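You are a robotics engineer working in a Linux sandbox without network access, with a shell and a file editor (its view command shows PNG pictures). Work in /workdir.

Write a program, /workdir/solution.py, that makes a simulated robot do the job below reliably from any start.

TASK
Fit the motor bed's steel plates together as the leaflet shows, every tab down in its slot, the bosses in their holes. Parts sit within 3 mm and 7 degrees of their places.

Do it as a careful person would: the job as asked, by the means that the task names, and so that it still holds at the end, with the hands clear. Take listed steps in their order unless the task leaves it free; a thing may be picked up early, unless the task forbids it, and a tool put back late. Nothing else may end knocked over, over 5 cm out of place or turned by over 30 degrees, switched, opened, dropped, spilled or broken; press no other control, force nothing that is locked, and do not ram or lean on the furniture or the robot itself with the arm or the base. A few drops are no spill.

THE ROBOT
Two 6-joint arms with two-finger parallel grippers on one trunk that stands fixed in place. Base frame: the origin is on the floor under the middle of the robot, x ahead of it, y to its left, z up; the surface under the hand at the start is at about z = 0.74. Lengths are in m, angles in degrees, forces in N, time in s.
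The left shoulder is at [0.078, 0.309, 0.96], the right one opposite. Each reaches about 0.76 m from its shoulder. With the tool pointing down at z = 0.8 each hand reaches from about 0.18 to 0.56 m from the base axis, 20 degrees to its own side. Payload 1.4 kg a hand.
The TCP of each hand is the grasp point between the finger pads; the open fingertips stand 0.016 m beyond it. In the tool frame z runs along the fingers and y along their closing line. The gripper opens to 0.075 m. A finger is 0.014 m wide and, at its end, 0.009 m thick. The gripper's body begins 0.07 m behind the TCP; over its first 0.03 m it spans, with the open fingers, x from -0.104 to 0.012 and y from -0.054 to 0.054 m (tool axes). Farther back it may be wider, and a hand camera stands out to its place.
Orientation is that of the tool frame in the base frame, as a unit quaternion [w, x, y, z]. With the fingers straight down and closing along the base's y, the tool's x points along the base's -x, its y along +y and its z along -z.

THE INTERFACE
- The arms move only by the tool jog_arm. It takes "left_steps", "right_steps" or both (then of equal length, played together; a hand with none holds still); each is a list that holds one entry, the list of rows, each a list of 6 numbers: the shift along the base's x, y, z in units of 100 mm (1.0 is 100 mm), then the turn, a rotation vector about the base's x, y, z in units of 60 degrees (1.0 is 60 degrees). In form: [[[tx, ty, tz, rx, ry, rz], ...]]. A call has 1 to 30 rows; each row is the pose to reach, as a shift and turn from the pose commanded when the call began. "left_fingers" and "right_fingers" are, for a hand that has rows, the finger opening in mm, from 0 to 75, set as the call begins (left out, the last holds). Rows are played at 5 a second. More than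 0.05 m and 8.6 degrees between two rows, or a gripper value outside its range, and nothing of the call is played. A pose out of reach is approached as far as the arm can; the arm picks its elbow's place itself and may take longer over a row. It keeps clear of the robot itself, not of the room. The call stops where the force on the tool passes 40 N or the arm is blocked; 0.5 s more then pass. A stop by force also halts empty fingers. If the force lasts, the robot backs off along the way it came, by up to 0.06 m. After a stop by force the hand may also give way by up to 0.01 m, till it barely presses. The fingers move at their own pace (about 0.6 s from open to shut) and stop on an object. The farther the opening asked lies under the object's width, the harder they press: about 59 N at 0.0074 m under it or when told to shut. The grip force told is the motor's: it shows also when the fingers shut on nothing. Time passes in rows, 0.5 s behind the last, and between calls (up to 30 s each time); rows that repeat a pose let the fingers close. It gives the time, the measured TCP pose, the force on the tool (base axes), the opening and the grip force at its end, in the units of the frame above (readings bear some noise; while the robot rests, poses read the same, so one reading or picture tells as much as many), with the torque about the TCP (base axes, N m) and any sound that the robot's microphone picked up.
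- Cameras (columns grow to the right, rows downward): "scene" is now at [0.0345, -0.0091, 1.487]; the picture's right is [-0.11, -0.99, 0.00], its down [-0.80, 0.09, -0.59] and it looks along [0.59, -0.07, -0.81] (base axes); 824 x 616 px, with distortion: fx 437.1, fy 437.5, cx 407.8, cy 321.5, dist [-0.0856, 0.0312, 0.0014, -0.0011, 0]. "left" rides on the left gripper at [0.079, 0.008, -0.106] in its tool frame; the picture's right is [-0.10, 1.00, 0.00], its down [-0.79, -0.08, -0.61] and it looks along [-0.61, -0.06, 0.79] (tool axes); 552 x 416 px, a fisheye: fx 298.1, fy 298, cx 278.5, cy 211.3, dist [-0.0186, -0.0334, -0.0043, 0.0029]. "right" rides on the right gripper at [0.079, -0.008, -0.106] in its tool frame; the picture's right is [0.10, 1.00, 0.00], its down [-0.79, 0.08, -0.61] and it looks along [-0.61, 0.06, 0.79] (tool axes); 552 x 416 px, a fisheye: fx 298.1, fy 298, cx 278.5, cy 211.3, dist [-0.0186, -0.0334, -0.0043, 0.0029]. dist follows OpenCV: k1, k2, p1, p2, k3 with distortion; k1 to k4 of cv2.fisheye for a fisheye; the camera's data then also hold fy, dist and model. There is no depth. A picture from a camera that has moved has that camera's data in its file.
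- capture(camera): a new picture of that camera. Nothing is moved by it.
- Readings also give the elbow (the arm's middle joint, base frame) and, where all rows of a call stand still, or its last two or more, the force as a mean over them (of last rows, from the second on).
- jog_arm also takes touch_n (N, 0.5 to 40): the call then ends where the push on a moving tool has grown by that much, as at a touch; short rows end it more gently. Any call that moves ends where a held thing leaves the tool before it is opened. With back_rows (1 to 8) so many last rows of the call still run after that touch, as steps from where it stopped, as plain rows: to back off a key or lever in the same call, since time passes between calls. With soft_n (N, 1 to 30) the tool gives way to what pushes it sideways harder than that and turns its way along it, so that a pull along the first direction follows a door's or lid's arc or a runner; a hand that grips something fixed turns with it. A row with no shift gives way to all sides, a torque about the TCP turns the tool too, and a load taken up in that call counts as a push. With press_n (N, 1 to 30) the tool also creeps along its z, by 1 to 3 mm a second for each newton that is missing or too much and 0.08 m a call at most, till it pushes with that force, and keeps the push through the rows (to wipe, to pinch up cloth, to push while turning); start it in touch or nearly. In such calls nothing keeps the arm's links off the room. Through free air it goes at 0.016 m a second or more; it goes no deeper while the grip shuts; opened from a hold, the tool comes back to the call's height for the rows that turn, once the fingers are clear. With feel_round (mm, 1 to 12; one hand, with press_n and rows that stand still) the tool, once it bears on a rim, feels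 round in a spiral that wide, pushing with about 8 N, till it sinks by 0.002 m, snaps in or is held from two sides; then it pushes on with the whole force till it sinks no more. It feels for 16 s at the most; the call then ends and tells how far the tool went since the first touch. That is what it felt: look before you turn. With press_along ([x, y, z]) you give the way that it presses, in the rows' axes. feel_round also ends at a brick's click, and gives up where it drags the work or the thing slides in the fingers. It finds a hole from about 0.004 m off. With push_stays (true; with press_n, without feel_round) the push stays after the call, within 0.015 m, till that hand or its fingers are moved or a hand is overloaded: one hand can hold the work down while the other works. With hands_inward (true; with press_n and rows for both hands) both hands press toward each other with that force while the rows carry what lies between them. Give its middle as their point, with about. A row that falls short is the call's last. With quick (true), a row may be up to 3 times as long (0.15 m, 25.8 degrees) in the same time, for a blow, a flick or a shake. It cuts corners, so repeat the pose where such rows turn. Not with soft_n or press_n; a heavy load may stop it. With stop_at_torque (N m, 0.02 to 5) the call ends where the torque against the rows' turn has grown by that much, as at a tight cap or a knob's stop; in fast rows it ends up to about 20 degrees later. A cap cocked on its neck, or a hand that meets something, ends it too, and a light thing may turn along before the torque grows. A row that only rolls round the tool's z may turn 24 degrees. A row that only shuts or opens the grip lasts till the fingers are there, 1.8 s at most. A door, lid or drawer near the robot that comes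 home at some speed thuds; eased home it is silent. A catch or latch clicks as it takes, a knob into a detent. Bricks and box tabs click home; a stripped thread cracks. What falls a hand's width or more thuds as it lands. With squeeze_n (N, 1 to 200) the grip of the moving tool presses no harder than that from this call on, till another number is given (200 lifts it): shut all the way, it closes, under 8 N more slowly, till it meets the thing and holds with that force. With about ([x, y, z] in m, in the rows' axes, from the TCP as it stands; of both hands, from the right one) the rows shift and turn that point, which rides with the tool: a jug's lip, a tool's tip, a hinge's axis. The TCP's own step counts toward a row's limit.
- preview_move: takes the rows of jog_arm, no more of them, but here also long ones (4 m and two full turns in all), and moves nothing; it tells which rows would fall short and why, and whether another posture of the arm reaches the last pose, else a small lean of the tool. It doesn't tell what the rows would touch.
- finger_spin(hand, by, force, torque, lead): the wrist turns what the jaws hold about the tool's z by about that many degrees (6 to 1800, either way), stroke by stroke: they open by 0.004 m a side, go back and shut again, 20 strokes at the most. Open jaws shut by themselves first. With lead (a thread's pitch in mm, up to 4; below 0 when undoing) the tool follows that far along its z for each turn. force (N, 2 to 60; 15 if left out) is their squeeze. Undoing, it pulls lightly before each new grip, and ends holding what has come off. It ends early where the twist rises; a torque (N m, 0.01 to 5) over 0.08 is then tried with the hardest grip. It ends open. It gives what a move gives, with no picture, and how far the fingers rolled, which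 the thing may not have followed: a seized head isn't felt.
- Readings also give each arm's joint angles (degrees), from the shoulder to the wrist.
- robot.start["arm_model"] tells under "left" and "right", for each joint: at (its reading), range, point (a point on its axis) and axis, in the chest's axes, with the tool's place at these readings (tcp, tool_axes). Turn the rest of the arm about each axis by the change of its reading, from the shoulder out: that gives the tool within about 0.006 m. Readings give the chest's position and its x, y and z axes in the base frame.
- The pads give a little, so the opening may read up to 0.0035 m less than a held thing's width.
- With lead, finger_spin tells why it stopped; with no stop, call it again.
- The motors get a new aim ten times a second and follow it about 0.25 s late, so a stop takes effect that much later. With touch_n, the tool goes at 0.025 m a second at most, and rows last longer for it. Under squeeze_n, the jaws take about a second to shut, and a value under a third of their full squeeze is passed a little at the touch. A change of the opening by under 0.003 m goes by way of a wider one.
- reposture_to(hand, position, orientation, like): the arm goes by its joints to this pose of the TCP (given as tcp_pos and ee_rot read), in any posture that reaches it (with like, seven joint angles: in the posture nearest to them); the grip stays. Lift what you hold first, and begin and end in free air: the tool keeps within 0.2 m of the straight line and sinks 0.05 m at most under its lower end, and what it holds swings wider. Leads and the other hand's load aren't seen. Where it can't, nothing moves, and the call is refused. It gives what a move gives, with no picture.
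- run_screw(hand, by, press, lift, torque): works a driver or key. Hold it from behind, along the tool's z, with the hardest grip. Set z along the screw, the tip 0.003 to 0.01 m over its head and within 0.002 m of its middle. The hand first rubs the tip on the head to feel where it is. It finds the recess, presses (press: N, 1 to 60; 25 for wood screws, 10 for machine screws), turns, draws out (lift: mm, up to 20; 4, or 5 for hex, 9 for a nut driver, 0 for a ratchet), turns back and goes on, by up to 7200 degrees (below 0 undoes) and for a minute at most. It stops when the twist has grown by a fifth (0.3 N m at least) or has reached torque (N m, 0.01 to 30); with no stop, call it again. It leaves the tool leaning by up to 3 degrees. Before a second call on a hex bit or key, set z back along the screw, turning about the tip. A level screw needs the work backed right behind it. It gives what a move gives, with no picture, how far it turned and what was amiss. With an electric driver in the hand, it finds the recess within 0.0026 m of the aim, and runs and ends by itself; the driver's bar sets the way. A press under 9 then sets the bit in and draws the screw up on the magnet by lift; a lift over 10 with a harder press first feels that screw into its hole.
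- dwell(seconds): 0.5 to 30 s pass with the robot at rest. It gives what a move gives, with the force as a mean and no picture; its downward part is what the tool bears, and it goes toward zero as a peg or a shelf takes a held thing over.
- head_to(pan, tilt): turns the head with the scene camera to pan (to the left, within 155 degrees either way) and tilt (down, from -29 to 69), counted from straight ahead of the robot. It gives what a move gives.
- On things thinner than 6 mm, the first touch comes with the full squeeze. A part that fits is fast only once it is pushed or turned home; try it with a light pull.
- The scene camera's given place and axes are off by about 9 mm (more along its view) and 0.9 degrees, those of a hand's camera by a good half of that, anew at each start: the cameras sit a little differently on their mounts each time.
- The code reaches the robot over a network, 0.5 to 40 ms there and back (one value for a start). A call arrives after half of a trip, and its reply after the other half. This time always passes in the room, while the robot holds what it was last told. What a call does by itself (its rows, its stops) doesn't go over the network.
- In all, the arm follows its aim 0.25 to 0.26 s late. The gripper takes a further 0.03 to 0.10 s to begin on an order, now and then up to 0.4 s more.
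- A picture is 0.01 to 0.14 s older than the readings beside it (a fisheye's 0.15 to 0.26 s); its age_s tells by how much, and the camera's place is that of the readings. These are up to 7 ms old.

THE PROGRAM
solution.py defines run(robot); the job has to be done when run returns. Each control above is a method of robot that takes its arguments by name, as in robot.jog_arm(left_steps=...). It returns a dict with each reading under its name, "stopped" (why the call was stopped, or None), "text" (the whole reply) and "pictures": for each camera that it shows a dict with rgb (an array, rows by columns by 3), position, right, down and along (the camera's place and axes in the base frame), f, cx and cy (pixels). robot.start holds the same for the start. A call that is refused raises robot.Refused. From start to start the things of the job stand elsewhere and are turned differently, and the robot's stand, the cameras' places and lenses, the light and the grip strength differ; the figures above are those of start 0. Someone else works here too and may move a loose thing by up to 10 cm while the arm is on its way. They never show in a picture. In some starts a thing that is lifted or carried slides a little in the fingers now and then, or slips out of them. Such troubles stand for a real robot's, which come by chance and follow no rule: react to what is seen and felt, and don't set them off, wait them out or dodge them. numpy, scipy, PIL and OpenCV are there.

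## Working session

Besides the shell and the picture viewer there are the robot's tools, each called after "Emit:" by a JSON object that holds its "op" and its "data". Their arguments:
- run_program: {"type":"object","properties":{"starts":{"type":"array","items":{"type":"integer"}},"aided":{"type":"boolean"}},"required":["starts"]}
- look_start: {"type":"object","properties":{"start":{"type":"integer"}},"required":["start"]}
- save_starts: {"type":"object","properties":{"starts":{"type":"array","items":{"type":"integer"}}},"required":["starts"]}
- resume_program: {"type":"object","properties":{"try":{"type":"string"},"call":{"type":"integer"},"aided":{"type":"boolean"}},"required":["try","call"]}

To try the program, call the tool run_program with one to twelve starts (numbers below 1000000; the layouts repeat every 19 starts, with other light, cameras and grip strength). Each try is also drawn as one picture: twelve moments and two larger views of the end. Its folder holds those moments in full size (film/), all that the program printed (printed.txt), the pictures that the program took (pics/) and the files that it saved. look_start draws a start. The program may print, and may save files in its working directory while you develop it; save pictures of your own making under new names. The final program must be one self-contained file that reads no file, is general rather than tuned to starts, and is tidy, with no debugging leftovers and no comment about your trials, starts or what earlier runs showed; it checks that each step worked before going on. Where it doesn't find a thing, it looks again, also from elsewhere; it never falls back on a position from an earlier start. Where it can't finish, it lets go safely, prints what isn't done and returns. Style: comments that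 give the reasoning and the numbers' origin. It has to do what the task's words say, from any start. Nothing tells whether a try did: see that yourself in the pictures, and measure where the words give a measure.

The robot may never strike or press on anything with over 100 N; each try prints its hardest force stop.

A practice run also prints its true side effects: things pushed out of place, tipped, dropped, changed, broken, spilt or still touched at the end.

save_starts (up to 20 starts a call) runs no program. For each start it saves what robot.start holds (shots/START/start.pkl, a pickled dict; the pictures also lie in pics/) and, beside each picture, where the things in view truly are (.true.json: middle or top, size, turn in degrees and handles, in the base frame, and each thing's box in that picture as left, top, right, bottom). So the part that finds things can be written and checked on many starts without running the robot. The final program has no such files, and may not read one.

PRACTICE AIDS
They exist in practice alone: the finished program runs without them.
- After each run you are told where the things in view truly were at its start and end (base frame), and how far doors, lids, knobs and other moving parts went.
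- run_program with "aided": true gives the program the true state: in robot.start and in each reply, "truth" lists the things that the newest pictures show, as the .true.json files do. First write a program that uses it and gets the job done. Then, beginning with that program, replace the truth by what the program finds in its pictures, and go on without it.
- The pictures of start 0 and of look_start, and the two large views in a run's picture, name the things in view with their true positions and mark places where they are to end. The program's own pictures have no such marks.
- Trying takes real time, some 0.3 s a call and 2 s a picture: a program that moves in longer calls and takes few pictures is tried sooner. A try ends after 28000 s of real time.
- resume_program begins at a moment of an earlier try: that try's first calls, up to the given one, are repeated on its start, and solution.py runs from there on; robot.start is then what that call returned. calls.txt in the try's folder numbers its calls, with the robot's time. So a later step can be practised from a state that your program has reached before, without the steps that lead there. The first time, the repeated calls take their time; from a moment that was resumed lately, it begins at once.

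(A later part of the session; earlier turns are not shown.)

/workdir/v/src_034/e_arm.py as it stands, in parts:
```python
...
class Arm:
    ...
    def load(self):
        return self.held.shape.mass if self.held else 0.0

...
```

Emit:
{"op": "run_program", "data": {"starts": [124,125,126,127,128,129,130,131,132,133]}}

```text
start 124: the program ran to its end; ended at 1622 s after 573 calls; force stops 0; side effects: none; picture: runs/034_start124/film.png
truly, at the start (base frame, m): square middle rib middle [0.351, 0.38, 0.779], turned -7.0 degrees; long rib middle [0.351, -0.288, 0.78], turned 9.0 degrees; sloped end rib middle [0.357, 0.431, 0.783], turned -7.0 degrees; lifting eye middle [0.293, -0.241, 0.78], turned 9.0 degrees; top rail middle [0.386, -0.011, 0.751], turned 6.0 degrees; square middle rib middle [0.345, 0.328, 0.779], turned -7.0 degrees; long rib middle [0.359, -0.342, 0.78], turned 9.0 degrees; sloped end rib middle [0.338, 0.276, 0.783], turned -7.0 degrees; lifting eye middle [0.392, -0.226, 0.78], turned 9.0 degrees; top rail middle [0.444, 0.058, 0.755], turned -177.0 degrees; round boss middle [0.218, -0.082, 0.75], turned 84.0 degrees; round boss middle [0.336, 0.122, 0.759], turned -146.0 degrees; round boss middle [0.576, -0.055, 0.751], turned -151.0 degrees; round boss middle [0.459, -0.13, 0.751], turned 90.0 degrees; long plate stand middle [0.351, -0.288, 0.753], turned -81.0 degrees; sole plate middle [0.325, 0.015, 0.744], turned -90.0 degrees
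truly, at the end (base frame, m): square middle rib middle [0.325, -0.01, 0.779], turned 0.0 degrees; long rib middle [0.353, 0.015, 0.772], turned 90.0 degrees; sloped end rib middle [0.325, -0.06, 0.776], turned 0.0 degrees; lifting eye middle [0.325, -0.11, 0.772], turned 0.0 degrees; top rail middle [0.279, 0.016, 0.808], turned 90.0 degrees; square middle rib middle [0.325, 0.04, 0.779], turned 0.0 degrees; sloped end rib middle [0.325, 0.09, 0.776], turned 0.0 degrees; lifting eye middle [0.325, 0.14, 0.772], turned 0.0 degrees; top rail middle [0.37, 0.015, 0.807], turned -90.0 degrees; round boss middle [0.279, 0.065, 0.816], turned 163.0 degrees; round boss middle [0.37, 0.065, 0.816], turned 57.0 degrees; round boss middle [0.279, -0.035, 0.816], turned -49.0 degrees; round boss middle [0.37, -0.035, 0.816], turned -116.0 degrees; short plate stand middle [0.349, 0.355, 0.753], turned -96.0 degrees; long plate stand middle [0.351, -0.288, 0.753], turned -81.0 degrees; scrap tray middle [0.39, -0.84, 0.756], turned -90.0 degrees
All 14 parts are in their places.

start 125: the program ran to its end; ended at 1445 s after 540 calls; force stops 1, the hardest at 40 N; side effects: none; picture: runs/034_start125/film.png
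truly, at the start (base frame, m): square middle rib middle [0.476, 0.254, 0.779], turned 0.0 degrees; long rib middle [0.423, -0.408, 0.78], turned -5.0 degrees; sloped end rib middle [0.477, 0.306, 0.783], turned 0.0 degrees; lifting eye middle [0.378, -0.349, 0.78], turned -5.0 degrees; top rail middle [0.379, -0.041, 0.751], turned 138.0 degrees; square middle rib middle [0.476, 0.202, 0.779], turned 0.0 degrees; long rib middle [0.418, -0.463, 0.78], turned -5.0 degrees; sloped end rib middle [0.476, 0.15, 0.783], turned 0.0 degrees; lifting eye middle [0.478, -0.358, 0.78], turned -5.0 degrees; top rail middle [0.658, -0.028, 0.75], turned 122.0 degrees; round boss middle [0.674, 0.155, 0.751], turned 44.0 degrees; round boss middle [0.688, -0.31, 0.751], turned -122.0 degrees; round boss middle [0.419, -0.199, 0.759], turned 66.0 degrees; round boss middle [0.558, -0.236, 0.751], turned -116.0 degrees; long plate stand middle [0.423, -0.408, 0.753], turned -95.0 degrees; short plate stand middle [0.476, 0.228, 0.753], turned -90.0 degrees
truly, at the end (base frame, m): square middle rib middle [0.425, -0.06, 0.779], turned 0.0 degrees; long rib middle [0.453, -0.085, 0.772], turned 90.0 degrees; sloped end rib middle [0.425, -0.01, 0.776], turned 0.0 degrees; lifting eye middle [0.425, -0.21, 0.772], turned 0.0 degrees; top rail middle [0.47, -0.085, 0.808], turned 90.0 degrees; square middle rib middle [0.425, -0.11, 0.779], turned 0.0 degrees; long rib middle [0.397, -0.085, 0.772], turned 90.0 degrees; sloped end rib middle [0.425, -0.16, 0.776], turned 0.0 degrees; lifting eye middle [0.425, 0.04, 0.772], turned 0.0 degrees; top rail middle [0.378, -0.085, 0.808], turned 90.0 degrees; round boss middle [0.378, -0.034, 0.816], turned 47.0 degrees; round boss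 middle [0.378, -0.135, 0.816], turned -4.0 degrees; round boss middle [0.471, -0.134, 0.816], turned 131.0 degrees; round boss middle [0.47, -0.035, 0.816], turned -116.0 degrees; long plate stand middle [0.423, -0.408, 0.753], turned -95.0 degrees; large gear middle [0.375, 0.83, 0.751], turned -180.0 degrees
the right arm: stopped in row 6 (right hand): the force on the tool passed its limit at 40 N (the readings are from after the stop); the commanded pose is now the measured one
All 14 parts are in their places.

start 126: the program ran to its end; ended at 1460 s after 531 calls; force stops 0; side effects: none; picture: runs/034_start126/film.png
truly, at the start (base frame, m): square middle rib middle [0.393, 0.317, 0.779], turned -29.0 degrees; long rib middle [0.332, -0.317, 0.78], turned -9.0 degrees; sloped end rib middle [0.418, 0.362, 0.783], turned -29.0 degrees; lifting eye middle [0.291, -0.255, 0.78], turned -9.0 degrees; top rail middle [0.327, -0.032, 0.751], turned -173.0 degrees; square middle rib middle [0.367, 0.272, 0.779], turned -29.0 degrees; long rib middle [0.323, -0.372, 0.78], turned -9.0 degrees; sloped end rib middle [0.342, 0.226, 0.783], turned -29.0 degrees; lifting eye middle [0.39, -0.271, 0.78], turned -9.0 degrees; top rail middle [0.536, 0.039, 0.757], turned -68.0 degrees; round boss middle [0.539, -0.38, 0.751], turned 153.0 degrees; round boss middle [0.555, -0.322, 0.751], turned 129.0 degrees; round boss middle [0.243, -0.208, 0.75], turned 2.0 degrees; round boss middle [0.331, -0.091, 0.759], turned -61.0 degrees; long plate stand middle [0.332, -0.317, 0.753], turned -99.0 degrees; sole plate middle [0.325, -0.035, 0.744], turned -90.0 degrees
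truly, at the end (base frame, m): square middle rib middle [0.325, -0.06, 0.779], turned 0.0 degrees; long rib middle [0.297, -0.035, 0.772], turned 90.0 degrees; sloped end rib middle [0.325, -0.11, 0.776], turned 0.0 degrees; lifting eye middle [0.325, -0.16, 0.772], turned 0.0 degrees; top rail middle [0.278, -0.035, 0.807], turned -90.0 degrees; square middle rib middle [0.325, -0.01, 0.779], turned 0.0 degrees; long rib middle [0.353, -0.035, 0.772], turned 90.0 degrees; sloped end rib middle [0.325, 0.04, 0.776], turned 0.0 degrees; lifting eye middle [0.325, 0.09, 0.772], turned 0.0 degrees; top rail middle [0.37, -0.035, 0.807], turned -90.0 degrees; round boss middle [0.37, -0.085, 0.816], turned -157.0 degrees; round boss middle [0.279, -0.085, 0.816], turned -139.0 degrees; round boss middle [0.278, 0.015, 0.816], turned -82.0 degrees; round boss middle [0.37, 0.015, 0.816], turned -7.0 degrees; long plate stand middle [0.332, -0.317, 0.753], turned -99.0 degrees; short plate stand middle [0.38, 0.294, 0.753], turned -119.0 degrees
the round boss is not quite where it was
All 14 parts are in their places.

start 127: the program ran to its end; ended at 1829 s after 671 calls; force stops 0; side effects: none; picture: runs/034_start127/film.png
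truly, at the start (base frame, m): square middle rib middle [0.517, 0.284, 0.779], turned -3.0 degrees; long rib middle [0.488, -0.354, 0.78], turned -6.0 degrees; sloped end rib middle [0.52, 0.336, 0.783], turned -3.0 degrees; lifting eye middle [0.444, -0.294, 0.78], turned -6.0 degrees; top rail middle [0.717, 0.139, 0.743], turned -73.0 degrees; square middle rib middle [0.514, 0.232, 0.779], turned -3.0 degrees; long rib middle [0.482, -0.409, 0.78], turned -6.0 degrees; sloped end rib middle [0.511, 0.18, 0.783], turned -3.0 degrees; lifting eye middle [0.543, -0.305, 0.78], turned -6.0 degrees; top rail middle [0.446, -0.031, 0.751], turned -141.0 degrees; round boss middle [0.746, -0.091, 0.751], turned 13.0 degrees; round boss middle [0.407, -0.179, 0.759], turned -178.0 degrees; round boss middle [0.491, -0.169, 0.759], turned 64.0 degrees; round boss middle [0.542, -0.2, 0.759], turned 94.0 degrees; short plate stand middle [0.515, 0.258, 0.753], turned -93.0 degrees; long plate stand middle [0.488, -0.354, 0.753], turned -96.0 degrees
truly, at the end (base frame, m): square middle rib middle [0.475, -0.06, 0.779], turned 0.0 degrees; long rib middle [0.503, -0.085, 0.772], turned 90.0 degrees; sloped end rib middle [0.475, -0.01, 0.776], turned 0.0 degrees; lifting eye middle [0.475, -0.21, 0.772], turned 1.0 degrees; top rail middle [0.428, -0.085, 0.808], turned -90.0 degrees; square middle rib middle [0.475, -0.11, 0.779], turned 0.0 degrees; long rib middle [0.447, -0.085, 0.772], turned 90.0 degrees; sloped end rib middle [0.475, -0.16, 0.776], turned 0.0 degrees; lifting eye middle [0.475, 0.04, 0.772], turned 0.0 degrees; top rail middle [0.52, -0.085, 0.807], turned -90.0 degrees; round boss middle [0.428, -0.035, 0.816], turned -1.0 degrees; round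 boss middle [0.428, -0.134, 0.816], turned 88.0 degrees; round boss middle [0.52, -0.136, 0.816], turned 79.0 degrees; round boss middle [0.52, -0.035, 0.816], turned 103.0 degrees; long plate stand middle [0.488, -0.354, 0.753], turned -96.0 degrees; large gear middle [0.425, 0.83, 0.751], turned 180.0 degrees
the sloped end rib slipped out of the fingers
All 14 parts are in their places.

start 128: the program ran to its end; ended at 1659 s after 598 calls; force stops 0; side effects: none; picture: runs/034_start128/film.png
truly, at the start (base frame, m): square middle rib middle [0.455, 0.41, 0.779], turned 7.0 degrees; long rib middle [0.385, -0.247, 0.78], turned 8.0 degrees; sloped end rib middle [0.448, 0.462, 0.783], turned 7.0 degrees; lifting eye middle [0.328, -0.2, 0.78], turned 8.0 degrees; top rail middle [0.328, 0.061, 0.751], turned -34.0 degrees; square middle rib middle [0.461, 0.359, 0.779], turned 7.0 degrees; long rib middle [0.393, -0.302, 0.78], turned 8.0 degrees; sloped end rib middle [0.467, 0.307, 0.783], turned 7.0 degrees; lifting eye middle [0.427, -0.186, 0.78], turned 8.0 degrees; top rail middle [0.498, 0.12, 0.756], turned 128.0 degrees; round boss middle [0.587, 0.292, 0.751], turned -133.0 degrees; round boss middle [0.667, -0.189, 0.751], turned 28.0 degrees; round boss middle [0.49, -0.123, 0.751], turned -106.0 degrees; round boss middle [0.5, -0.031, 0.751], turned 154.0 degrees; short plate stand middle [0.458, 0.384, 0.753], turned -83.0 degrees; long plate stand middle [0.385, -0.247, 0.753], turned -82.0 degrees
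truly, at the end (base frame, m): square middle rib middle [0.375, 0.04, 0.779], turned 0.0 degrees; long rib middle [0.403, 0.065, 0.772], turned 90.0 degrees; sloped end rib middle [0.375, -0.01, 0.776], turned 0.0 degrees; lifting eye middle [0.375, -0.06, 0.772], turned 0.0 degrees; top rail middle [0.328, 0.064, 0.808], turned 90.0 degrees; square middle rib middle [0.375, 0.09, 0.779], turned 0.0 degrees; sloped end rib middle [0.375, 0.14, 0.776], turned 0.0 degrees; lifting eye middle [0.375, 0.19, 0.772], turned 1.0 degrees; top rail middle [0.42, 0.065, 0.808], turned 90.0 degrees; round boss middle [0.42, 0.115, 0.816], turned -100.0 degrees; round boss middle [0.328, 0.114, 0.816], turned 85.0 degrees; round boss middle [0.328, 0.015, 0.816], turned -4.0 degrees; round boss middle [0.42, 0.015, 0.816], turned 102.0 degrees; short plate stand middle [0.458, 0.385, 0.753], turned -83.0 degrees; scrap tray middle [0.44, -0.79, 0.756], turned -90.0 degrees; long plate stand middle [0.385, -0.247, 0.753], turned -82.0 degrees
the square middle rib slipped out of the fingers
the top rail slipped out of the fingers
All 14 parts are in their places.

start 129: the program ran to its end; ended at 1520 s after 550 calls; force stops 0; side effects: none; picture: runs/034_start129/film.png
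truly, at the start (base frame, m): square middle rib middle [0.391, 0.372, 0.779], turned 8.0 degrees; long rib middle [0.335, -0.252, 0.78], turned -11.0 degrees; sloped end rib middle [0.383, 0.423, 0.783], turned 8.0 degrees; lifting eye middle [0.296, -0.189, 0.78], turned -11.0 degrees; top rail middle [0.528, -0.019, 0.75], turned -179.0 degrees; square middle rib middle [0.398, 0.32, 0.779], turned 8.0 degrees; long rib middle [0.325, -0.306, 0.78], turned -11.0 degrees; sloped end rib middle [0.406, 0.269, 0.783], turned 8.0 degrees; lifting eye middle [0.395, -0.207, 0.78], turned -11.0 degrees; top rail middle [0.262, 0.039, 0.751], turned 67.0 degrees; round boss middle [0.589, 0.044, 0.751], turned 165.0 degrees; round boss middle [0.567, -0.107, 0.751], turned 134.0 degrees; round boss middle [0.622, -0.2, 0.751], turned 123.0 degrees; round boss middle [0.296, -0.092, 0.759], turned -176.0 degrees; long plate stand middle [0.335, -0.252, 0.753], turned -101.0 degrees; sole plate middle [0.325, 0.015, 0.744], turned -90.0 degrees
truly, at the end (base frame, m): square middle rib middle [0.325, -0.01, 0.779], turned 0.0 degrees; long rib middle [0.353, 0.015, 0.772], turned 90.0 degrees; sloped end rib middle [0.325, -0.06, 0.776], turned 0.0 degrees; lifting eye middle [0.325, -0.11, 0.772], turned 1.0 degrees; top rail middle [0.278, 0.015, 0.808], turned -90.0 degrees; square middle rib middle [0.325, 0.04, 0.779], turned 0.0 degrees; long rib middle [0.297, 0.015, 0.772], turned 90.0 degrees; sloped end rib middle [0.325, 0.09, 0.776], turned 0.0 degrees; lifting eye middle [0.325, 0.14, 0.772], turned 0.0 degrees; top rail middle [0.371, 0.014, 0.808], turned 90.0 degrees; round boss middle [0.278, 0.066, 0.816], turned 86.0 degrees; round boss middle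 [0.371, 0.064, 0.816], turned 122.0 degrees; round boss middle [0.278, -0.035, 0.816], turned -159.0 degrees; round boss middle [0.371, -0.036, 0.816], turned -155.0 degrees; short plate stand middle [0.394, 0.346, 0.753], turned -82.0 degrees; long plate stand middle [0.335, -0.252, 0.753], turned -101.0 degrees
All 14 parts are in their places.

start 130: the program ran to its end; ended at 1642 s after 600 calls; force stops 0; side effects: none; picture: runs/034_start130/film.png
truly, at the start (base frame, m): square middle rib middle [0.475, 0.358, 0.779], turned 37.0 degrees; long rib middle [0.488, -0.247, 0.78], turned 2.0 degrees; sloped end rib middle [0.444, 0.399, 0.783], turned 37.0 degrees; lifting eye middle [0.436, -0.194, 0.78], turned 2.0 degrees; top rail middle [0.748, 0.118, 0.743], turned -86.0 degrees; square middle rib middle [0.506, 0.316, 0.779], turned 37.0 degrees; long rib middle [0.49, -0.302, 0.78], turned 2.0 degrees; sloped end rib middle [0.538, 0.275, 0.783], turned 37.0 degrees; lifting eye middle [0.536, -0.19, 0.78], turned 2.0 degrees; top rail middle [0.666, -0.048, 0.755], turned -173.0 degrees; round boss middle [0.75, -0.148, 0.751], turned -100.0 degrees; round boss middle [0.397, 0.016, 0.759], turned 43.0 degrees; round boss middle [0.375, -0.037, 0.751], turned 96.0 degrees; round boss middle [0.475, 0.074, 0.759], turned 97.0 degrees; sole plate middle [0.475, 0.015, 0.744], turned -90.0 degrees; short plate stand middle [0.491, 0.337, 0.753], turned -53.0 degrees
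truly, at the end (base frame, m): square middle rib middle [0.475, 0.04, 0.779], turned 0.0 degrees; long rib middle [0.503, 0.015, 0.772], turned 90.0 degrees; sloped end rib middle [0.475, 0.09, 0.776], turned 0.0 degrees; lifting eye middle [0.475, -0.11, 0.772], turned 0.0 degrees; top rail middle [0.52, 0.015, 0.807], turned -90.0 degrees; square middle rib middle [0.475, -0.01, 0.779], turned 0.0 degrees; long rib middle [0.447, 0.015, 0.772], turned 90.0 degrees; sloped end rib middle [0.475, -0.06, 0.776], turned 0.0 degrees; lifting eye middle [0.475, 0.14, 0.772], turned 0.0 degrees; top rail middle [0.428, 0.015, 0.807], turned -90.0 degrees; round boss middle [0.429, 0.065, 0.816], turned -79.0 degrees; round boss middle [0.52, -0.035, 0.816], turned -4.0 degrees; round boss middle [0.428, -0.036, 0.816], turned -159.0 degrees; round boss middle [0.52, 0.066, 0.816], turned 14.0 degrees; short plate stand middle [0.49, 0.338, 0.753], turned -53.0 degrees
the long rib slipped out of the fingers
All 14 parts are in their places.

start 131: the program ran to its end; ended at 1736 s after 644 calls; force stops 0; side effects: none; picture: runs/034_start131/film.png
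truly, at the start (base frame, m): square middle rib middle [0.476, 0.38, 0.779], turned 23.0 degrees; long rib middle [0.5, -0.275, 0.78], turned 0.0 degrees; sloped end rib middle [0.455, 0.428, 0.783], turned 23.0 degrees; lifting eye middle [0.45, -0.22, 0.78], turned 0.0 degrees; top rail middle [0.554, 0.058, 0.751], turned -152.0 degrees; square middle rib middle [0.496, 0.332, 0.779], turned 23.0 degrees; long rib middle [0.5, -0.33, 0.78], turned 0.0 degrees; sloped end rib middle [0.516, 0.284, 0.783], turned 23.0 degrees; lifting eye middle [0.55, -0.22, 0.78], turned 0.0 degrees; top rail middle [0.499, 0.174, 0.753], turned -177.0 degrees; round boss middle [0.737, 0.259, 0.751], turned 85.0 degrees; round boss middle [0.556, -0.12, 0.759], turned 85.0 degrees; round boss middle [0.423, -0.394, 0.751], turned -4.0 degrees; round boss middle [0.604, -0.116, 0.751], turned 53.0 degrees; short plate stand middle [0.486, 0.356, 0.753], turned -67.0 degrees; long plate stand middle [0.5, -0.275, 0.753], turned -90.0 degrees
truly, at the end (base frame, m): square middle rib middle [0.475, 0.04, 0.779], turned 0.0 degrees; long rib middle [0.503, 0.015, 0.772], turned 90.0 degrees; sloped end rib middle [0.475, -0.06, 0.776], turned 0.0 degrees; lifting eye middle [0.475, -0.11, 0.772], turned 0.0 degrees; top rail middle [0.429, 0.015, 0.808], turned -90.0 degrees; square middle rib middle [0.475, -0.01, 0.779], turned 0.0 degrees; long rib middle [0.447, 0.015, 0.772], turned 90.0 degrees; sloped end rib middle [0.475, 0.09, 0.776], turned 0.0 degrees; lifting eye middle [0.475, 0.14, 0.772], turned 0.0 degrees; top rail middle [0.52, 0.015, 0.808], turned 90.0 degrees; round boss middle [0.429, 0.064, 0.816], turned 55.0 degrees; round boss middle [0.52, -0.036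, 0.816], turned 118.0 degrees; round boss middle [0.52, 0.064, 0.816], turned -13.0 degrees; round boss middle [0.428, -0.036, 0.816], turned 53.0 degrees; short plate stand middle [0.486, 0.356, 0.753], turned -67.0 degrees; long plate stand middle [0.5, -0.275, 0.753], turned -90.0 degrees
the long rib slipped out of the fingers
the lifting eye is not where it was
the lifting eye is not where it was
All 14 parts are in their places.

start 132: the program ran to its end; ended at 1577 s after 574 calls; force stops 0; side effects: none; picture: runs/034_start132/film.png
truly, at the start (base frame, m): square middle rib middle [0.432, 0.295, 0.779], turned -17.0 degrees; long rib middle [0.456, -0.327, 0.78], turned 0.0 degrees; sloped end rib middle [0.447, 0.345, 0.783], turned -17.0 degrees; lifting eye middle [0.407, -0.271, 0.78], turned 0.0 degrees; top rail middle [0.617, -0.184, 0.755], turned 0.0 degrees; square middle rib middle [0.417, 0.246, 0.779], turned -17.0 degrees; long rib middle [0.456, -0.382, 0.78], turned 0.0 degrees; sloped end rib middle [0.402, 0.196, 0.783], turned -17.0 degrees; lifting eye middle [0.507, -0.272, 0.78], turned 0.0 degrees; top rail middle [0.63, 0.18, 0.752], turned -87.0 degrees; round boss middle [0.552, -0.112, 0.751], turned 31.0 degrees; round boss middle [0.441, -0.125, 0.759], turned 13.0 degrees; round boss middle [0.437, -0.217, 0.751], turned 137.0 degrees; round boss middle [0.418, -0.472, 0.751], turned -108.0 degrees; long plate stand middle [0.456, -0.327, 0.753], turned -90.0 degrees; sole plate middle [0.425, -0.035, 0.744], turned -90.0 degrees
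truly, at the end (base frame, m): square middle rib middle [0.425, -0.06, 0.779], turned 0.0 degrees; long rib middle [0.453, -0.035, 0.772], turned 90.0 degrees; sloped end rib middle [0.425, -0.11, 0.776], turned 0.0 degrees; lifting eye middle [0.425, -0.16, 0.772], turned 0.0 degrees; top rail middle [0.47, -0.035, 0.807], turned 90.0 degrees; square middle rib middle [0.424, -0.01, 0.779], turned 0.0 degrees; long rib middle [0.397, -0.035, 0.772], turned 90.0 degrees; sloped end rib middle [0.425, 0.04, 0.776], turned 0.0 degrees; lifting eye middle [0.425, 0.09, 0.772], turned 0.0 degrees; top rail middle [0.378, -0.036, 0.807], turned -90.0 degrees; round boss middle [0.378, 0.014, 0.816], turned 45.0 degrees; round boss middle [0.47, 0.015, 0.816], turned -47.0 degrees; round boss middle [0.378, -0.086, 0.816], turned 162.0 degrees; round boss middle [0.471, -0.085, 0.816], turned -34.0 degrees; long plate stand middle [0.456, -0.327, 0.753], turned -90.0 degrees; short plate stand middle [0.425, 0.271, 0.753], turned -107.0 degrees
the top rail is not where it was
the square middle rib slipped out of the fingers
the top rail slipped out of the fingers
All 14 parts are in their places.

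start 133: the program ran to its end; ended at 2349 s after 813 calls; force stops 0; side effects: none; picture: runs/034_start133/film.png
truly, at the start (base frame, m): square middle rib middle [0.537, 0.297, 0.779], turned -3.0 degrees; long rib middle [0.445, -0.342, 0.78], turned -11.0 degrees; sloped end rib middle [0.54, 0.349, 0.783], turned -3.0 degrees; lifting eye middle [0.407, -0.278, 0.78], turned -11.0 degrees; top rail middle [0.443, 0.068, 0.751], turned -2.0 degrees; square middle rib middle [0.534, 0.245, 0.779], turned -3.0 degrees; long rib middle [0.434, -0.396, 0.78], turned -11.0 degrees; sloped end rib middle [0.531, 0.193, 0.783], turned -3.0 degrees; lifting eye middle [0.505, -0.298, 0.78], turned -11.0 degrees; top rail middle [0.696, 0.051, 0.743], turned 83.0 degrees; round boss middle [0.386, -0.111, 0.758], turned 179.0 degrees; round boss middle [0.48, -0.016, 0.759], turned 86.0 degrees; round boss middle [0.546, -0.082, 0.751], turned 134.0 degrees; round boss middle [0.552, -0.205, 0.751], turned 1.0 degrees; long plate stand middle [0.445, -0.342, 0.753], turned -101.0 degrees; sole plate middle [0.425, -0.035, 0.744], turned -90.0 degrees
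truly, at the end (base frame, m): square middle rib middle [0.425, -0.01, 0.779], turned 0.0 degrees; long rib middle [0.453, -0.035, 0.772], turned 90.0 degrees; sloped end rib middle [0.425, 0.04, 0.776], turned 0.0 degrees; lifting eye middle [0.425, -0.16, 0.772], turned 0.0 degrees; top rail middle [0.47, -0.035, 0.808], turned -90.0 degrees; square middle rib middle [0.425, -0.06, 0.779], turned 0.0 degrees; long rib middle [0.397, -0.035, 0.772], turned 90.0 degrees; sloped end rib middle [0.425, -0.11, 0.776], turned 0.0 degrees; lifting eye middle [0.425, 0.09, 0.772], turned 0.0 degrees; top rail middle [0.378, -0.035, 0.808], turned 90.0 degrees; round boss middle [0.378, -0.084, 0.816], turned -47.0 degrees; round boss middle [0.529, -0.069, 0.751], turned -123.0 degrees; round boss middle [0.47, 0.014, 0.816], turned -168.0 degrees; round boss middle [0.47, -0.085, 0.816], turned 104.0 degrees; long plate stand middle [0.445, -0.342, 0.753], turned -101.0 degrees
the top rail is not where it was
the left arm: the pose is out of reach
the sloped end rib has slid too far in the fingers
the sloped end rib is not where it was
the sloped end rib has slid too far in the fingers
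the sloped end rib is not where it was
the round boss is not where it was
the round boss slipped out of the fingers
the round boss is not where it was
no clear way for the left arm
no clear way for the left arm
no clear way for the left arm
no clear way for the left arm
no clear way for the left arm
no clear way for the left arm
no clear way for the left arm
no clear way for the left arm
no clear way for the left arm
no clear way for the left arm
no clear way for the left arm
no clear way for the left arm
no clear way for the left arm
no clear way for the left arm
no clear way for the left arm
no clear way for the left arm
no clear way for the left arm
no clear way for the left arm
no clear way for the left arm
no clear way for the left arm
no clear way for the left arm
no clear way for the left arm
Not fitted: round boss
```

```bash
cd /workdir; ls runs/034_start133 runs/034_start133/film; ls runs/034_start133/pics | tail -12; tail -30 runs/034_start133/calls.txt; grep -n "no clear way" -B60 -A12 src/f_bench.py | sed -n 1,150p
```

```text
runs/034_start133:
calls.txt
film
film.png
pics
printed.txt
solution.py

runs/034_start133/film:
00_0s.png
01_57s.png
02_142s.png
03_260s.png
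04_400s.png
05_638s.png
06_940s.png
07_1164s.png
08_1385s.png
09_1711s.png
10_2012s.png
11_2349s.png
853_left.json
853_left.png
854_right.json
854_right.png
867_left.json
867_left.png
868_right.json
868_right.png
872_left.json
872_left.png
873_left.json
873_left.png
784 2232.2 s capture
785 2232.6 s capture
786 2233.7 s jog_arm
787 2237.9 s jog_arm
788 2242.1 s jog_arm
789 2246.2 s jog_arm
790 2250.5 s jog_arm
791 2250.5 s capture
792 2250.8 s capture
793 2252.8 s jog_arm
794 2256.9 s jog_arm
795 2261.1 s jog_arm
796 2265.3 s jog_arm
797 2269.4 s jog_arm
798 2271.4 s jog_arm
799 2273.6 s jog_arm
800 2277.5 s jog_arm
801 2280.1 s jog_arm
802 2281.8 s jog_arm
803 2283.1 s jog_arm
804 2285.3 s jog_arm
805 2285.3 s capture
806 2285.7 s capture
807 2297.0 s jog_arm
808 2299.8 s jog_arm
809 2308.0 s jog_arm
810 2308.0 s capture
811 2310.8 s capture
812 2346.1 s jog_arm
813 2349.2 s jog_arm
46-        """Two corners of the part of the bench that the arms work on. It ends about 5 cm in front of the sole plate."""
47-        return np.array([(self.edge - 0.04, -0.66), (self.wall, 0.66)])
48-
49-    @property
50-    def edge(self):
51-        """Nothing is brought nearer to the bench's front edge than the sole plate lies."""
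52-        return self.sole.probes[:, 0].min()
53-
54-    @property
55-    def lookouts(self):
56-        """Spots whose pictures together cover the region."""
57-        return [self.sole.pose[:2, 3] + [x, y] for y in both_ways(0.13, 0.42) for x in (-0.04, 0.2)]
58-
59-    def holder(self, thing):
60-        return next((arm for arm in self.arms.values() if arm.held is thing), None)
61-
62-    def obstacles(self, arm):
63-        """All that this arm and its load must keep clear of."""
64-        things = [thing for thing in self.things if thing is not arm.held]
65-        return Obstacles(things, self.wall, self.floor, self.arms[other(arm.hand)].things())
66-
67-    # ---- moving ----
68-
69-    def clearance(self, arm, angles, obstacles, opening=None):
70-        things = arm.things(angles, opening)
71-        del things[4]             # the upper arm is always near the deck that it stands on, and near nothing else
72-        if arm.held:
73-            things.append(Thing(arm.held.shape, things[2].pose @ arm.grip))
74-        own = own_gap(arm.hand, angles)   # this one is known exactly, so 25 mm of it are as good as any
75-        return min(obstacles.clearance(things), own if own < 25 * MM else np.inf)
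76-
77-    def route(self, arm, goal, opening=None, rooms=(8 * MM,)):
78-        """Postures to go through, by the joints, to reach the goal with the first of these rooms that can be had."""
79-        obstacles, start = self.obstacles(arm), arm.goal
80-        ends = [(arm.tool_at(end)[:3, 3], self.clearance(arm, end, obstacles, opening) - 2 * MM) for end in (start, goal)]
81-
82-        def clear(angles, room):  # an end may be tight; the room has to grow with the distance from it
83-            at = arm.tool_at(angles)[:3, 3]
84-            need = min(room, *(gap + 0.12 * np.linalg.norm(at - end) for end, gap in ends))
85-            return self.clearance(arm, angles, obstacles, opening) >= need
86-
87-        def lifted(angles, up, back):
88-            angles = arm.angles_for(shift(z=up) @ arm.tool_at(angles) @ shift(z=-back))
89-            return np.clip(angles, LOWEST + np.array([3, 3, 14, 3, 3, 3]) * DEG, HIGHEST - 3 * DEG)
90-        detours = [[]]
91-        for by in ((0.04, 0), (0.1, 0), (0.05, 0.08)):
92-            first, last = lifted(start, *by), lifted(goal, *by)
93-            detours += [[first], [last], [first, last], [first, lifted((first + last) / 2, 0.05, 0), last]]
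94-        detours.append([first, self.parking(arm), last])
95-        for room, vias in itertools.product(rooms, detours):
96-            stops = [start, *vias, goal]
97-            if all(clear(angles, room) for a, b in zip(stops, stops[1:]) for angles in arm.between(a, b, 20 * MM, 6)):
98-                return stops[1:]
99-        return None
100-
101-    def travel(self, arm, goal, fingers=None):
102-        if not arm.aim_known:
103-            arm.renew_aim()
104-        stops = self.route(arm, goal, fingers, (35 * MM, 20 * MM, 8 * MM))
105-        if stops is None:
106:            raise Trouble(f"no clear way for the {arm.hand} arm")
107-        step = 30 * MM if arm.held else 40 * MM
108-        path = [angles for a, b in zip([arm.goal] + stops, stops) for angles in arm.between(a, b, step, 6.5, ease=True)]
109-        arm.drift = np.zeros(6)
110-        # The last rows stand still, as a hand's picture is a quarter of a second old when it comes.
111-        arm.follow(path + [goal] * 2, fingers=fingers)
112-        arm.learn_lag(0.2)
113-
114-    def parking(self, arm):
115-        side = 1 if arm.hand == "left" else -1
116-        return backward(arm.hand, pose((0.22, side * 0.55, 0.96), tool_axes(side * 30, -10)))
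117-
118-    def park(self, *arms):
```

View /workdir/runs/034_start133/film.png

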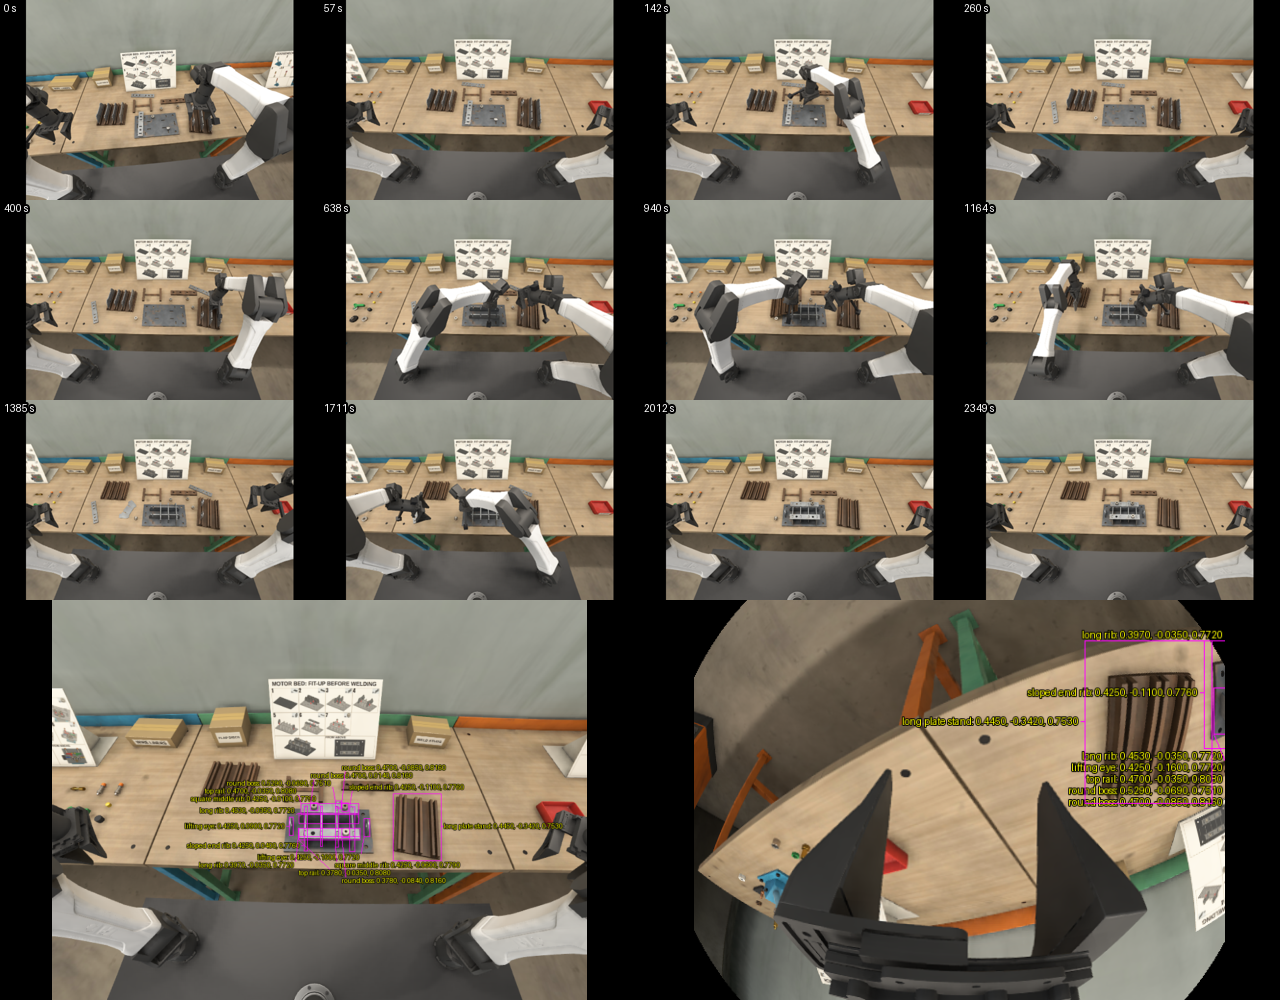

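```bash
cd /workdir && python3 - <<'E'
import json,cv2,numpy as np,glob
fs=sorted(glob.glob('runs/034_start133/pics/*.png'))[-6:]
ims=[]
for f in fs:
    j=json.load(open(f[:-4]+'.json')); print(f,{k:np.round(j[k],3).tolist() for k in ('position','along','right','down')})
    ims.append(cv2.resize(cv2.imread(f),(552,416)))
cv2.imwrite('v/m.png',np.vstack([np.hstack(ims[:3]),np.hstack(ims[3:])]))
E
sed -n 118,135p src/f_bench.py; sed -n 1,250p src/ii_drag.py
```

```text
runs/034_start133/pics/853_left.png {'position': [0.251, -0.033, 0.79], 'along': [0.713, -0.432, 0.552], 'right': [0.516, 0.856, 0.003], 'down': [-0.474, 0.283, 0.834]}
runs/034_start133/pics/854_right.png {'position': [0.515, -0.233, 0.983], 'along': [-0.112, 0.914, -0.391], 'right': [-0.985, -0.154, -0.076], 'down': [-0.13, 0.376, 0.917]}
runs/034_start133/pics/867_left.png {'position': [0.25, -0.028, 0.84], 'along': [0.758, -0.492, 0.428], 'right': [0.521, 0.852, 0.056], 'down': [-0.392, 0.18, 0.902]}
runs/034_start133/pics/868_right.png {'position': [0.515, -0.233, 0.982], 'along': [-0.114, 0.914, -0.39], 'right': [-0.985, -0.155, -0.076], 'down': [-0.13, 0.376, 0.918]}
runs/034_start133/pics/872_left.png {'position': [0.538, 0.045, 0.87], 'along': [-0.093, -0.96, -0.263], 'right': [0.977, -0.139, 0.162], 'down': [-0.192, -0.242, 0.951]}
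runs/034_start133/pics/873_left.png {'position': [0.539, 0.044, 0.872], 'along': [-0.092, -0.961, -0.26], 'right': [0.976, -0.138, 0.168], 'down': [-0.197, -0.238, 0.951]}
    def park(self, *arms):
        """Put these arms aside. An empty hand that is in the way of one of them goes first."""
        for arm in arms:
            if np.abs(arm.goal - self.parking(arm)).max() > DEG:
                second = self.arms[other(arm.hand)]
                if not second.held and not self.route(arm, self.parking(arm)):
                    self.travel(second, self.parking(second))
                self.travel(arm, self.parking(arm))

    # ---- looking ----

    def register(self, view, spread):
        """Correct the camera's pose by the sole plate and what is fitted on it; the fit, if they show well enough."""
        anchors, frame = [self.sole] + self.fitted, pose(view.eye)
        edges = Edges(view, anchors, self.things)
        if len(edges) < 100:
            return None
        middle = edges.points.mean(0)


# --------------------------------------------------------------------------------------
# Far out the fingers can only point away from the shoulder, so a rail that lies crosswise there cannot be
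# gripped; nor can one that leans on something. It is drawn into the open with the shut fingertips in its end slot.
# --------------------------------------------------------------------------------------

SLOT = 75 * MM                    # from the rail's middle
TRAIL = 0.15                      # the rail follows like a trailer with its axle about this far behind the fingertips
STRIDE = 15 * MM


class Pointer:
    """Poses of a hand with its lowest fingertip on a point. The hand is spun, to keep its camera off the bench.

    Spun by 90 degrees and wide open, the lower finger is almost as low as the gripper's body, and reaches farthest.
    """

    def __init__(self, arm, spin, obstacles, near, steepest=-15, swing=0):
        self.arm, self.spin, self.swing, self.obstacles, self.known = arm, spin, swing, obstacles, {}
        self.opening, flattest = (WIDE, -84) if abs(spin) == 90 else (0, -66)
        self.corner = np.array([0 if self.opening else 7 * MM, -np.sign(spin) * (9 * MM + self.opening / 2), 16 * MM])
        # For each reach, the pitch is as steep as the joints allow.
        reaches, pitches = np.arange(0.3, 0.8, 0.003), np.arange(steepest, flattest, -1)
        outward = unit((near - SHOULDER[arm.hand]) * [1, 1, 0])
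        tools = np.array([[self.tool(near, pitch) for pitch in pitches]] * len(reaches))
        tools[..., :3, 3] += (reaches - (near - SHOULDER[arm.hand]) @ outward)[:, None, None] * outward
        able = leeway(arm.rough_angles(tools)) > np.interp(reaches, (0.66, 0.76 if self.opening else 0.73), (12, 0.5))[:, None]
        self.reaches, self.pitches = reaches[able.any(1)], pitches[able.argmax(1)[able.any(1)]]

    def tool(self, point, pitch=None):
        way = (point - SHOULDER[self.arm.hand])[:2]
        pitch = np.interp(np.linalg.norm(way), self.reaches, self.pitches) if pitch is None else pitch
        axes = tool_axes(heading(way) + self.swing, pitch) @ rotation(EZ * self.spin * DEG)
        return pose(point - axes @ self.corner, axes)

    def fits(self, point):
        reach = np.linalg.norm((point - SHOULDER[self.arm.hand])[:2])
        if not (len(self.reaches) and self.reaches[0] < reach < self.reaches[-1]):
            return False
        tool = self.tool(point)
        wrist = limb_things(forward(self.arm.hand, self.arm.rough_angles(tool))[1])[2:] if tool[0, 3] < 0.45 else []
        return self.obstacles.clearance(hand_things(tool, self.opening) + wrist, 4 * MM) >= 4 * MM

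    def can(self, spot):
        """Whether the hand has room with its tip on a rail there, to the nearest centimetre."""
        key = (round(spot[0], 2), round(spot[1], 2))
            self.known[key] = self.fits(np.r_[key, TABLE + 7 * MM])


def floor_plan(bench, without):
    """A function that tells how far spots on the bench are from anything that stands on it."""
    cell, (corner, far) = 2 * MM, bench.region
    taken = np.ones(np.ceil((far - corner) / cell).astype(int), np.uint8)
    taken[round((bench.edge - corner[0]) / cell):-2, 2:-2] = 0
    for thing in bench.things:
        for prism in thing.shape.prisms if thing is not without else ():
            corners = np.array([(*point, z) for point in prism.loops[0] for z in (prism.low, prism.high)]) @ prism.axes
            cells = np.rint((apply(thing.pose, corners)[:, 1::-1] - corner[::-1]) / cell).astype(np.int32)
            cv2.fillConvexPoly(taken, cv2.convexHull(cells), 1)
    room = cell * (cv2.distanceTransform(1 - taken, cv2.DIST_L2, 5) - cv2.distanceTransform(taken, cv2.DIST_L2, 5))

    def look_up(spots):
        at = np.clip(np.rint((spots - corner) / cell).astype(int), 0, np.array(room.shape) - 1)
        return room[at[..., 0], at[..., 1]]
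    return look_up


def trailing(state):
    """The rail's pose from the slot's place and the rail's direction."""
    return shift(*(state[:2] + SLOT * state[2:]), TABLE + 3.5 * MM) @ turn(EZ, heading(state[2:]))


def crowding(states, room):
    """The rail is 17 mm to each side, and is to pass things by 6 mm; what that lacks, summed along it."""
    stations = np.linspace(SLOT - 84 * MM, SLOT + 84 * MM, 17)[:, None]
    return np.maximum(23 * MM - room(states[:, None, :2] + stations * states[:, None, 2:]), 0).sum(1)


def drag_paths(pointer, start, room):
    """Stride by stride, the best ways for the slot to all that is newly in reach, and their costs."""
    strides = STRIDE * np.array([(np.cos(a), np.sin(a)) for a in np.arange(16) * np.pi / 8])
    paths, costs, seen = start[None, None], np.zeros(1), set()
    least = crowding(paths[:, -1], room)
    while True:
        last = np.repeat(paths[:, -1], len(strides), 0)
        parent, moves = np.repeat(np.arange(len(paths)), len(strides)), np.tile(strides, (len(paths), 1))
        states = np.c_[last[:, :2] + moves, unit(TRAIL * last[:, 2:] - moves)]
        crowd = crowding(states, room)
        bend = np.linalg.norm(moves - (paths[:, -1, :2] - paths[:, -2, :2])[parent], axis=1) if paths.shape[1] > 1 else 0
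        total = costs[parent] + crowd + bend ** 2 / STRIDE
        # It is pulled or swung but not pushed, and never gets more crowded than it has been.
        fine = (crowd < 1.1 * least[parent] + 3 * MM) & (np.sum(moves * last[:, 2:], 1) < 0.25 * STRIDE)
        fine &= room(states[:, :2]) > 4 * MM
        cells, kept = np.rint(states / [0.012, 0.012, 0.12, 0.12]).astype(int).tolist(), []
        for i in np.flatnonzero(fine)[np.argsort(total[fine])]:
            if tuple(cells[i]) not in seen and pointer.can(states[i]):
                seen.add(tuple(cells[i]))
                kept.append(i)
        if not kept:
            return
        paths = np.concatenate([paths[parent[kept]], states[kept, None]], 1)
        costs, least = total[kept], np.minimum(least[parent], crowd)[kept]
        yield paths, costs


def outlook(states, room):
    """How far the rail's middle is inside the hands' reach, and what it lacks of lying free with room for the fingers."""
    middles = states[:, :2] + SLOT * states[:, 2:]
    ways = [middles - shoulder[:2] for shoulder in SHOULDER.values()]
    # The hands reach 0.47 m when pointing down, and up to 0.17 m more along the rail when it points their way.
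    spare = np.max([0.47 + 0.17 * np.abs(np.sum(unit(way) * states[:, 2:], 1)) - np.linalg.norm(way, axis=1) for way in ways], 0)
    return np.minimum(spare, 0.03), crowding(states, room) + 3 * np.maximum(38 * MM - room(middles), 0)


def plan_drag(bench, rail, place):
    """The hand and the shortest way for its tip to where the rail can be taken for its place.

    Failing that, the way to where it lies most free and near, from where its other end may be drawn; else None.
    """
    room, obstacles, searches = floor_plan(bench, rail), around(bench, rail), []
    starts = np.array([np.r_[rail.pose[:2, 3] - SLOT * along, along] for along in both_ways(unit(rail.pose[:2, 0]))])
    for arm, spin in itertools.product(bench.arms.values(), both_ways(45)):
        pointer = Pointer(arm, spin, obstacles, np.r_[rail.middle[:2], TABLE + 7 * MM])
        searches += [(pointer, drag_paths(pointer, start, room)) for start in starts
                     if room(start[:2]) > 4 * MM and pointer.can(start)]
    most, hopeful = np.subtract(*outlook(starts, room)).max() + (8 - 15 * rail.balks) * MM, None
    for stride, (pointer, search) in itertools.product(range(50), searches):
        for paths, costs in itertools.islice(search, 1):
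            spare, lack = outlook(paths[:, -1], room)
            ready = np.flatnonzero((spare > 0) & (lack == 0))
            if len(ready):
                path = paths[ready[np.argmin((costs - spare)[ready])]]
                plan = plan_fitting(bench, rail, place, trailing(path[-1]))
                if plan and plan.cost < 14:
                    return pointer, path
            hope = spare - lack - stride * MM
            if stride > 0 and hope.max() > most:
                most, hopeful = hope.max(), (pointer, paths[hope.argmax()])
    return hopeful


def draw_along(pointer, points, force):
    """Come down on the first point, bear on it with this force and go through the others."""
    arm, start = pointer.arm, pointer.tool(points[0])
    arm.glide(shift(z=12 * MM) @ start, 6 * MM)
    arm.learn_lag(0.5)
    arm.glide(shift(z=3 * MM) @ start, 3 * MM)
    trace('  over', difference(arm.tool, start) * UNITS)  #DEV
    fine = [points[0]] * 4 + [a + (b - a) * t for a, b in zip(points, points[1:]) for t in (0.5, 1)] + [points[-1]] * 4
    # The soft arm would trail behind, so it leans the way that it goes with about what the friction takes.
    ways = [unit(b - a) for a, b in zip(fine[:1] + fine, fine)]
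    pushes = [force * (0.1 * sum(ways[max(i - 3, 0):i + 1]) - EZ * min(1, (i + 1) / 4)) for i in range(len(fine))]
    arm.follow([arm.angles_for(pointer.tool(point)) for point in fine], [(push, pointer.corner) for push in pushes])
    reached = apply(arm.tool, pointer.corner)
    trace('  drawn', (points[-1] - points[0]) / MM, 'miss', (reached - points[-1]) / MM, np.array(arm.link.reading[arm.hand + '_ft_force']))  #DEV
    arm.follow([arm.angles] * 3, [(pushes[-1] * share, pointer.corner) for share in (0.5, 0, 0)])
    arm.glide(shift(z=45 * MM) @ arm.tool, 6 * MM)
    return reached


def point_at(bench, pointer, thing, point):
    """Bring the fingertip over a point of a part and look at the part; the point, as it is then seen to lie."""
    arm, local = pointer.arm, apply(inverse(thing.pose), point)
    bench.park(bench.arms[other(arm.hand)])
    bench.travel(arm, arm.angles_for(shift(z=45 * MM) @ pointer.tool(point)), fingers=pointer.opening)
    if check_on(bench, arm, thing) > 15 * MM:
        raise Trouble(f"the {thing.shape.name} is not quite where it was")
    thing.likely = [thing.pose]
    return apply(thing.pose, local)


def drag(bench, rail, pointer, path):
    """One stroke of up to 15 cm; then the rail is looked at again."""
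    path = path[:11]
    trace('DRAG', pointer.arm.hand, pointer.spin, path[0] * 1000, path[-1] * 1000)  #DEV
    slot = np.array([-SLOT * np.sign(rail.pose[:2, 0] @ path[0, 2:]), 0, 0])
    start = point_at(bench, pointer, rail, apply(rail.pose, slot) + 3.5 * MM * EZ)
    reached = draw_along(pointer, [start] + [np.r_[state[:2], TABLE + 7 * MM] for state in path[1:]], 8)
    rail.pose = trailing(np.r_[reached[:2], path[-1, 2:]])
    check_on(bench, pointer.arm, rail, 30 * MM, range(-24, 25, 4))


class Stroke:
    """A fingertip comes down at `start` with `force` (N) and goes straight along `way`; after `idle` the part moves too."""

    def __init__(self, cost, pointer, start, way, force, idle=0.0):
        self.cost, self.pointer, self.start, self.way, self.force, self.idle = cost, pointer, start, way, force, idle


def strokes(bench, thing, obstacles):
    """A flat part is drawn by its top. So can a boss be, but it tips over; it stays up if pushed low with a finger's side."""
    ways = [np.array([np.cos(a), np.sin(a), 0]) for a in np.arange(12) * np.pi / 6]
    for arm, side in itertools.product(bench.arms.values(), (1, -1)):
        if thing.shape is BOSS:
            foot, top = (np.r_[thing.middle[:2], z] for z in (thing.probes[:, 2].min() + 5 * MM, thing.probes[:, 2].max()))
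            for swing in (0, 12, 24, 36):
                pointer = Pointer(arm, 90 * side, obstacles, foot, -56, swing * side)
                way, _, ahead = pointer.tool(foot, -89.9)[:3, :3].T
                yield Stroke(0, pointer, foot + (ahead * 8 - way * 28) * MM, way, 3, 10 * MM)
            pointer = Pointer(arm, 90 * side, obstacles, top, -76)
            yield from (Stroke(7.5 + on / 4, pointer, top + way * on * MM, way, 5) for way in ways for on in (-6, 0, 6))
        elif abs(thing.pose[2, 2 if thing.shape is RAIL else 1]) > 0.7:
            for spin in (45, 90):
                pointer = Pointer(arm, spin * side, obstacles, thing.middle + 3 * MM * EZ)
                yield from (Stroke(spin / 90, pointer, thing.middle + 3 * MM * EZ, way, 10) for way in ways)


def plan_nudge(bench, thing):
    """The best short stroke, with its length, after which the part can be gripped.

    Failing that, the one that brings a plate farthest into the open and into reach, for another to follow; else None.
    """
    shape, obstacles, room = thing.shape, around(bench, thing), floor_plan(bench, thing)

    def awkwardness(step):
        """How far it is beyond where a hand can point down (0.45 m), and what it lacks of 25 mm of room all round."""
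        middle = (thing.middle + step)[:2]
        reach = min(np.linalg.norm(middle - shoulder[:2]) for shoulder in SHOULDER.values())
        return max(reach - 0.45, 0) + 2 * np.mean(np.maximum(25 * MM - room(thing.probes[:, :2] + step[:2]), 0))

    @functools.lru_cache(maxsize=None)
    def pick_cost(*step):
        picks = any_picks(bench, Thing(shape, pose(step) @ thing.pose), obstacles)
        return picks[0].cost if picks else np.inf
    best, hopeful = (16 + 4 * thing.balks, None), (awkwardness(np.zeros(3)) - 15 * MM, None)
    for stroke in sorted(strokes(bench, thing, obstacles), key=lambda stroke: stroke.cost):
        for centimetres in range(12):
            length = centimetres * 10 * MM
            step, cost = stroke.way * max(length - stroke.idle, 0), stroke.cost + 30 * length
            there = Thing(shape, pose(step) @ thing.pose)
            if cost > best[0] or not stroke.pointer.fits(stroke.start + stroke.way * length) or length > stroke.idle and (
                    there.overlaps(obstacles.things) or there.probes[:, 0].min() < min(bench.edge, thing.probes[:, 0].min())):
                break
            if centimetres in (5, 8, 11):     # it is to do also if the part stops a little short
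                cost += max(pick_cost(*step), pick_cost(*(0.8 * step)))
                best = min(best, (cost, (stroke, length)), key=lambda entry: entry[0])
                hopeful = min(hopeful, (awkwardness(step), (stroke, length)), key=lambda entry: entry[0])
    return best[1] or (hopeful[1] if shape in PLATES else None)


def nudge(bench, thing, stroke, length):
    pointer = stroke.pointer
    trace('NUDGE', thing.shape.name, pointer.arm.hand, pointer.spin, pointer.swing, stroke.start, stroke.way * length, stroke.force)  #DEV
    start = point_at(bench, pointer, thing, stroke.start)
    reached = draw_along(pointer, [start + stroke.way * along for along in np.linspace(0, length, 11)], stroke.force)
    thing.pose, thing.balks = shift(*(reached - start - stroke.way * stroke.idle)[:2]) @ thing.pose, 0
    check_on(bench, pointer.arm, thing, 30 * MM, (0,) if thing.shape is BOSS else range(-24, 25, 4))
```

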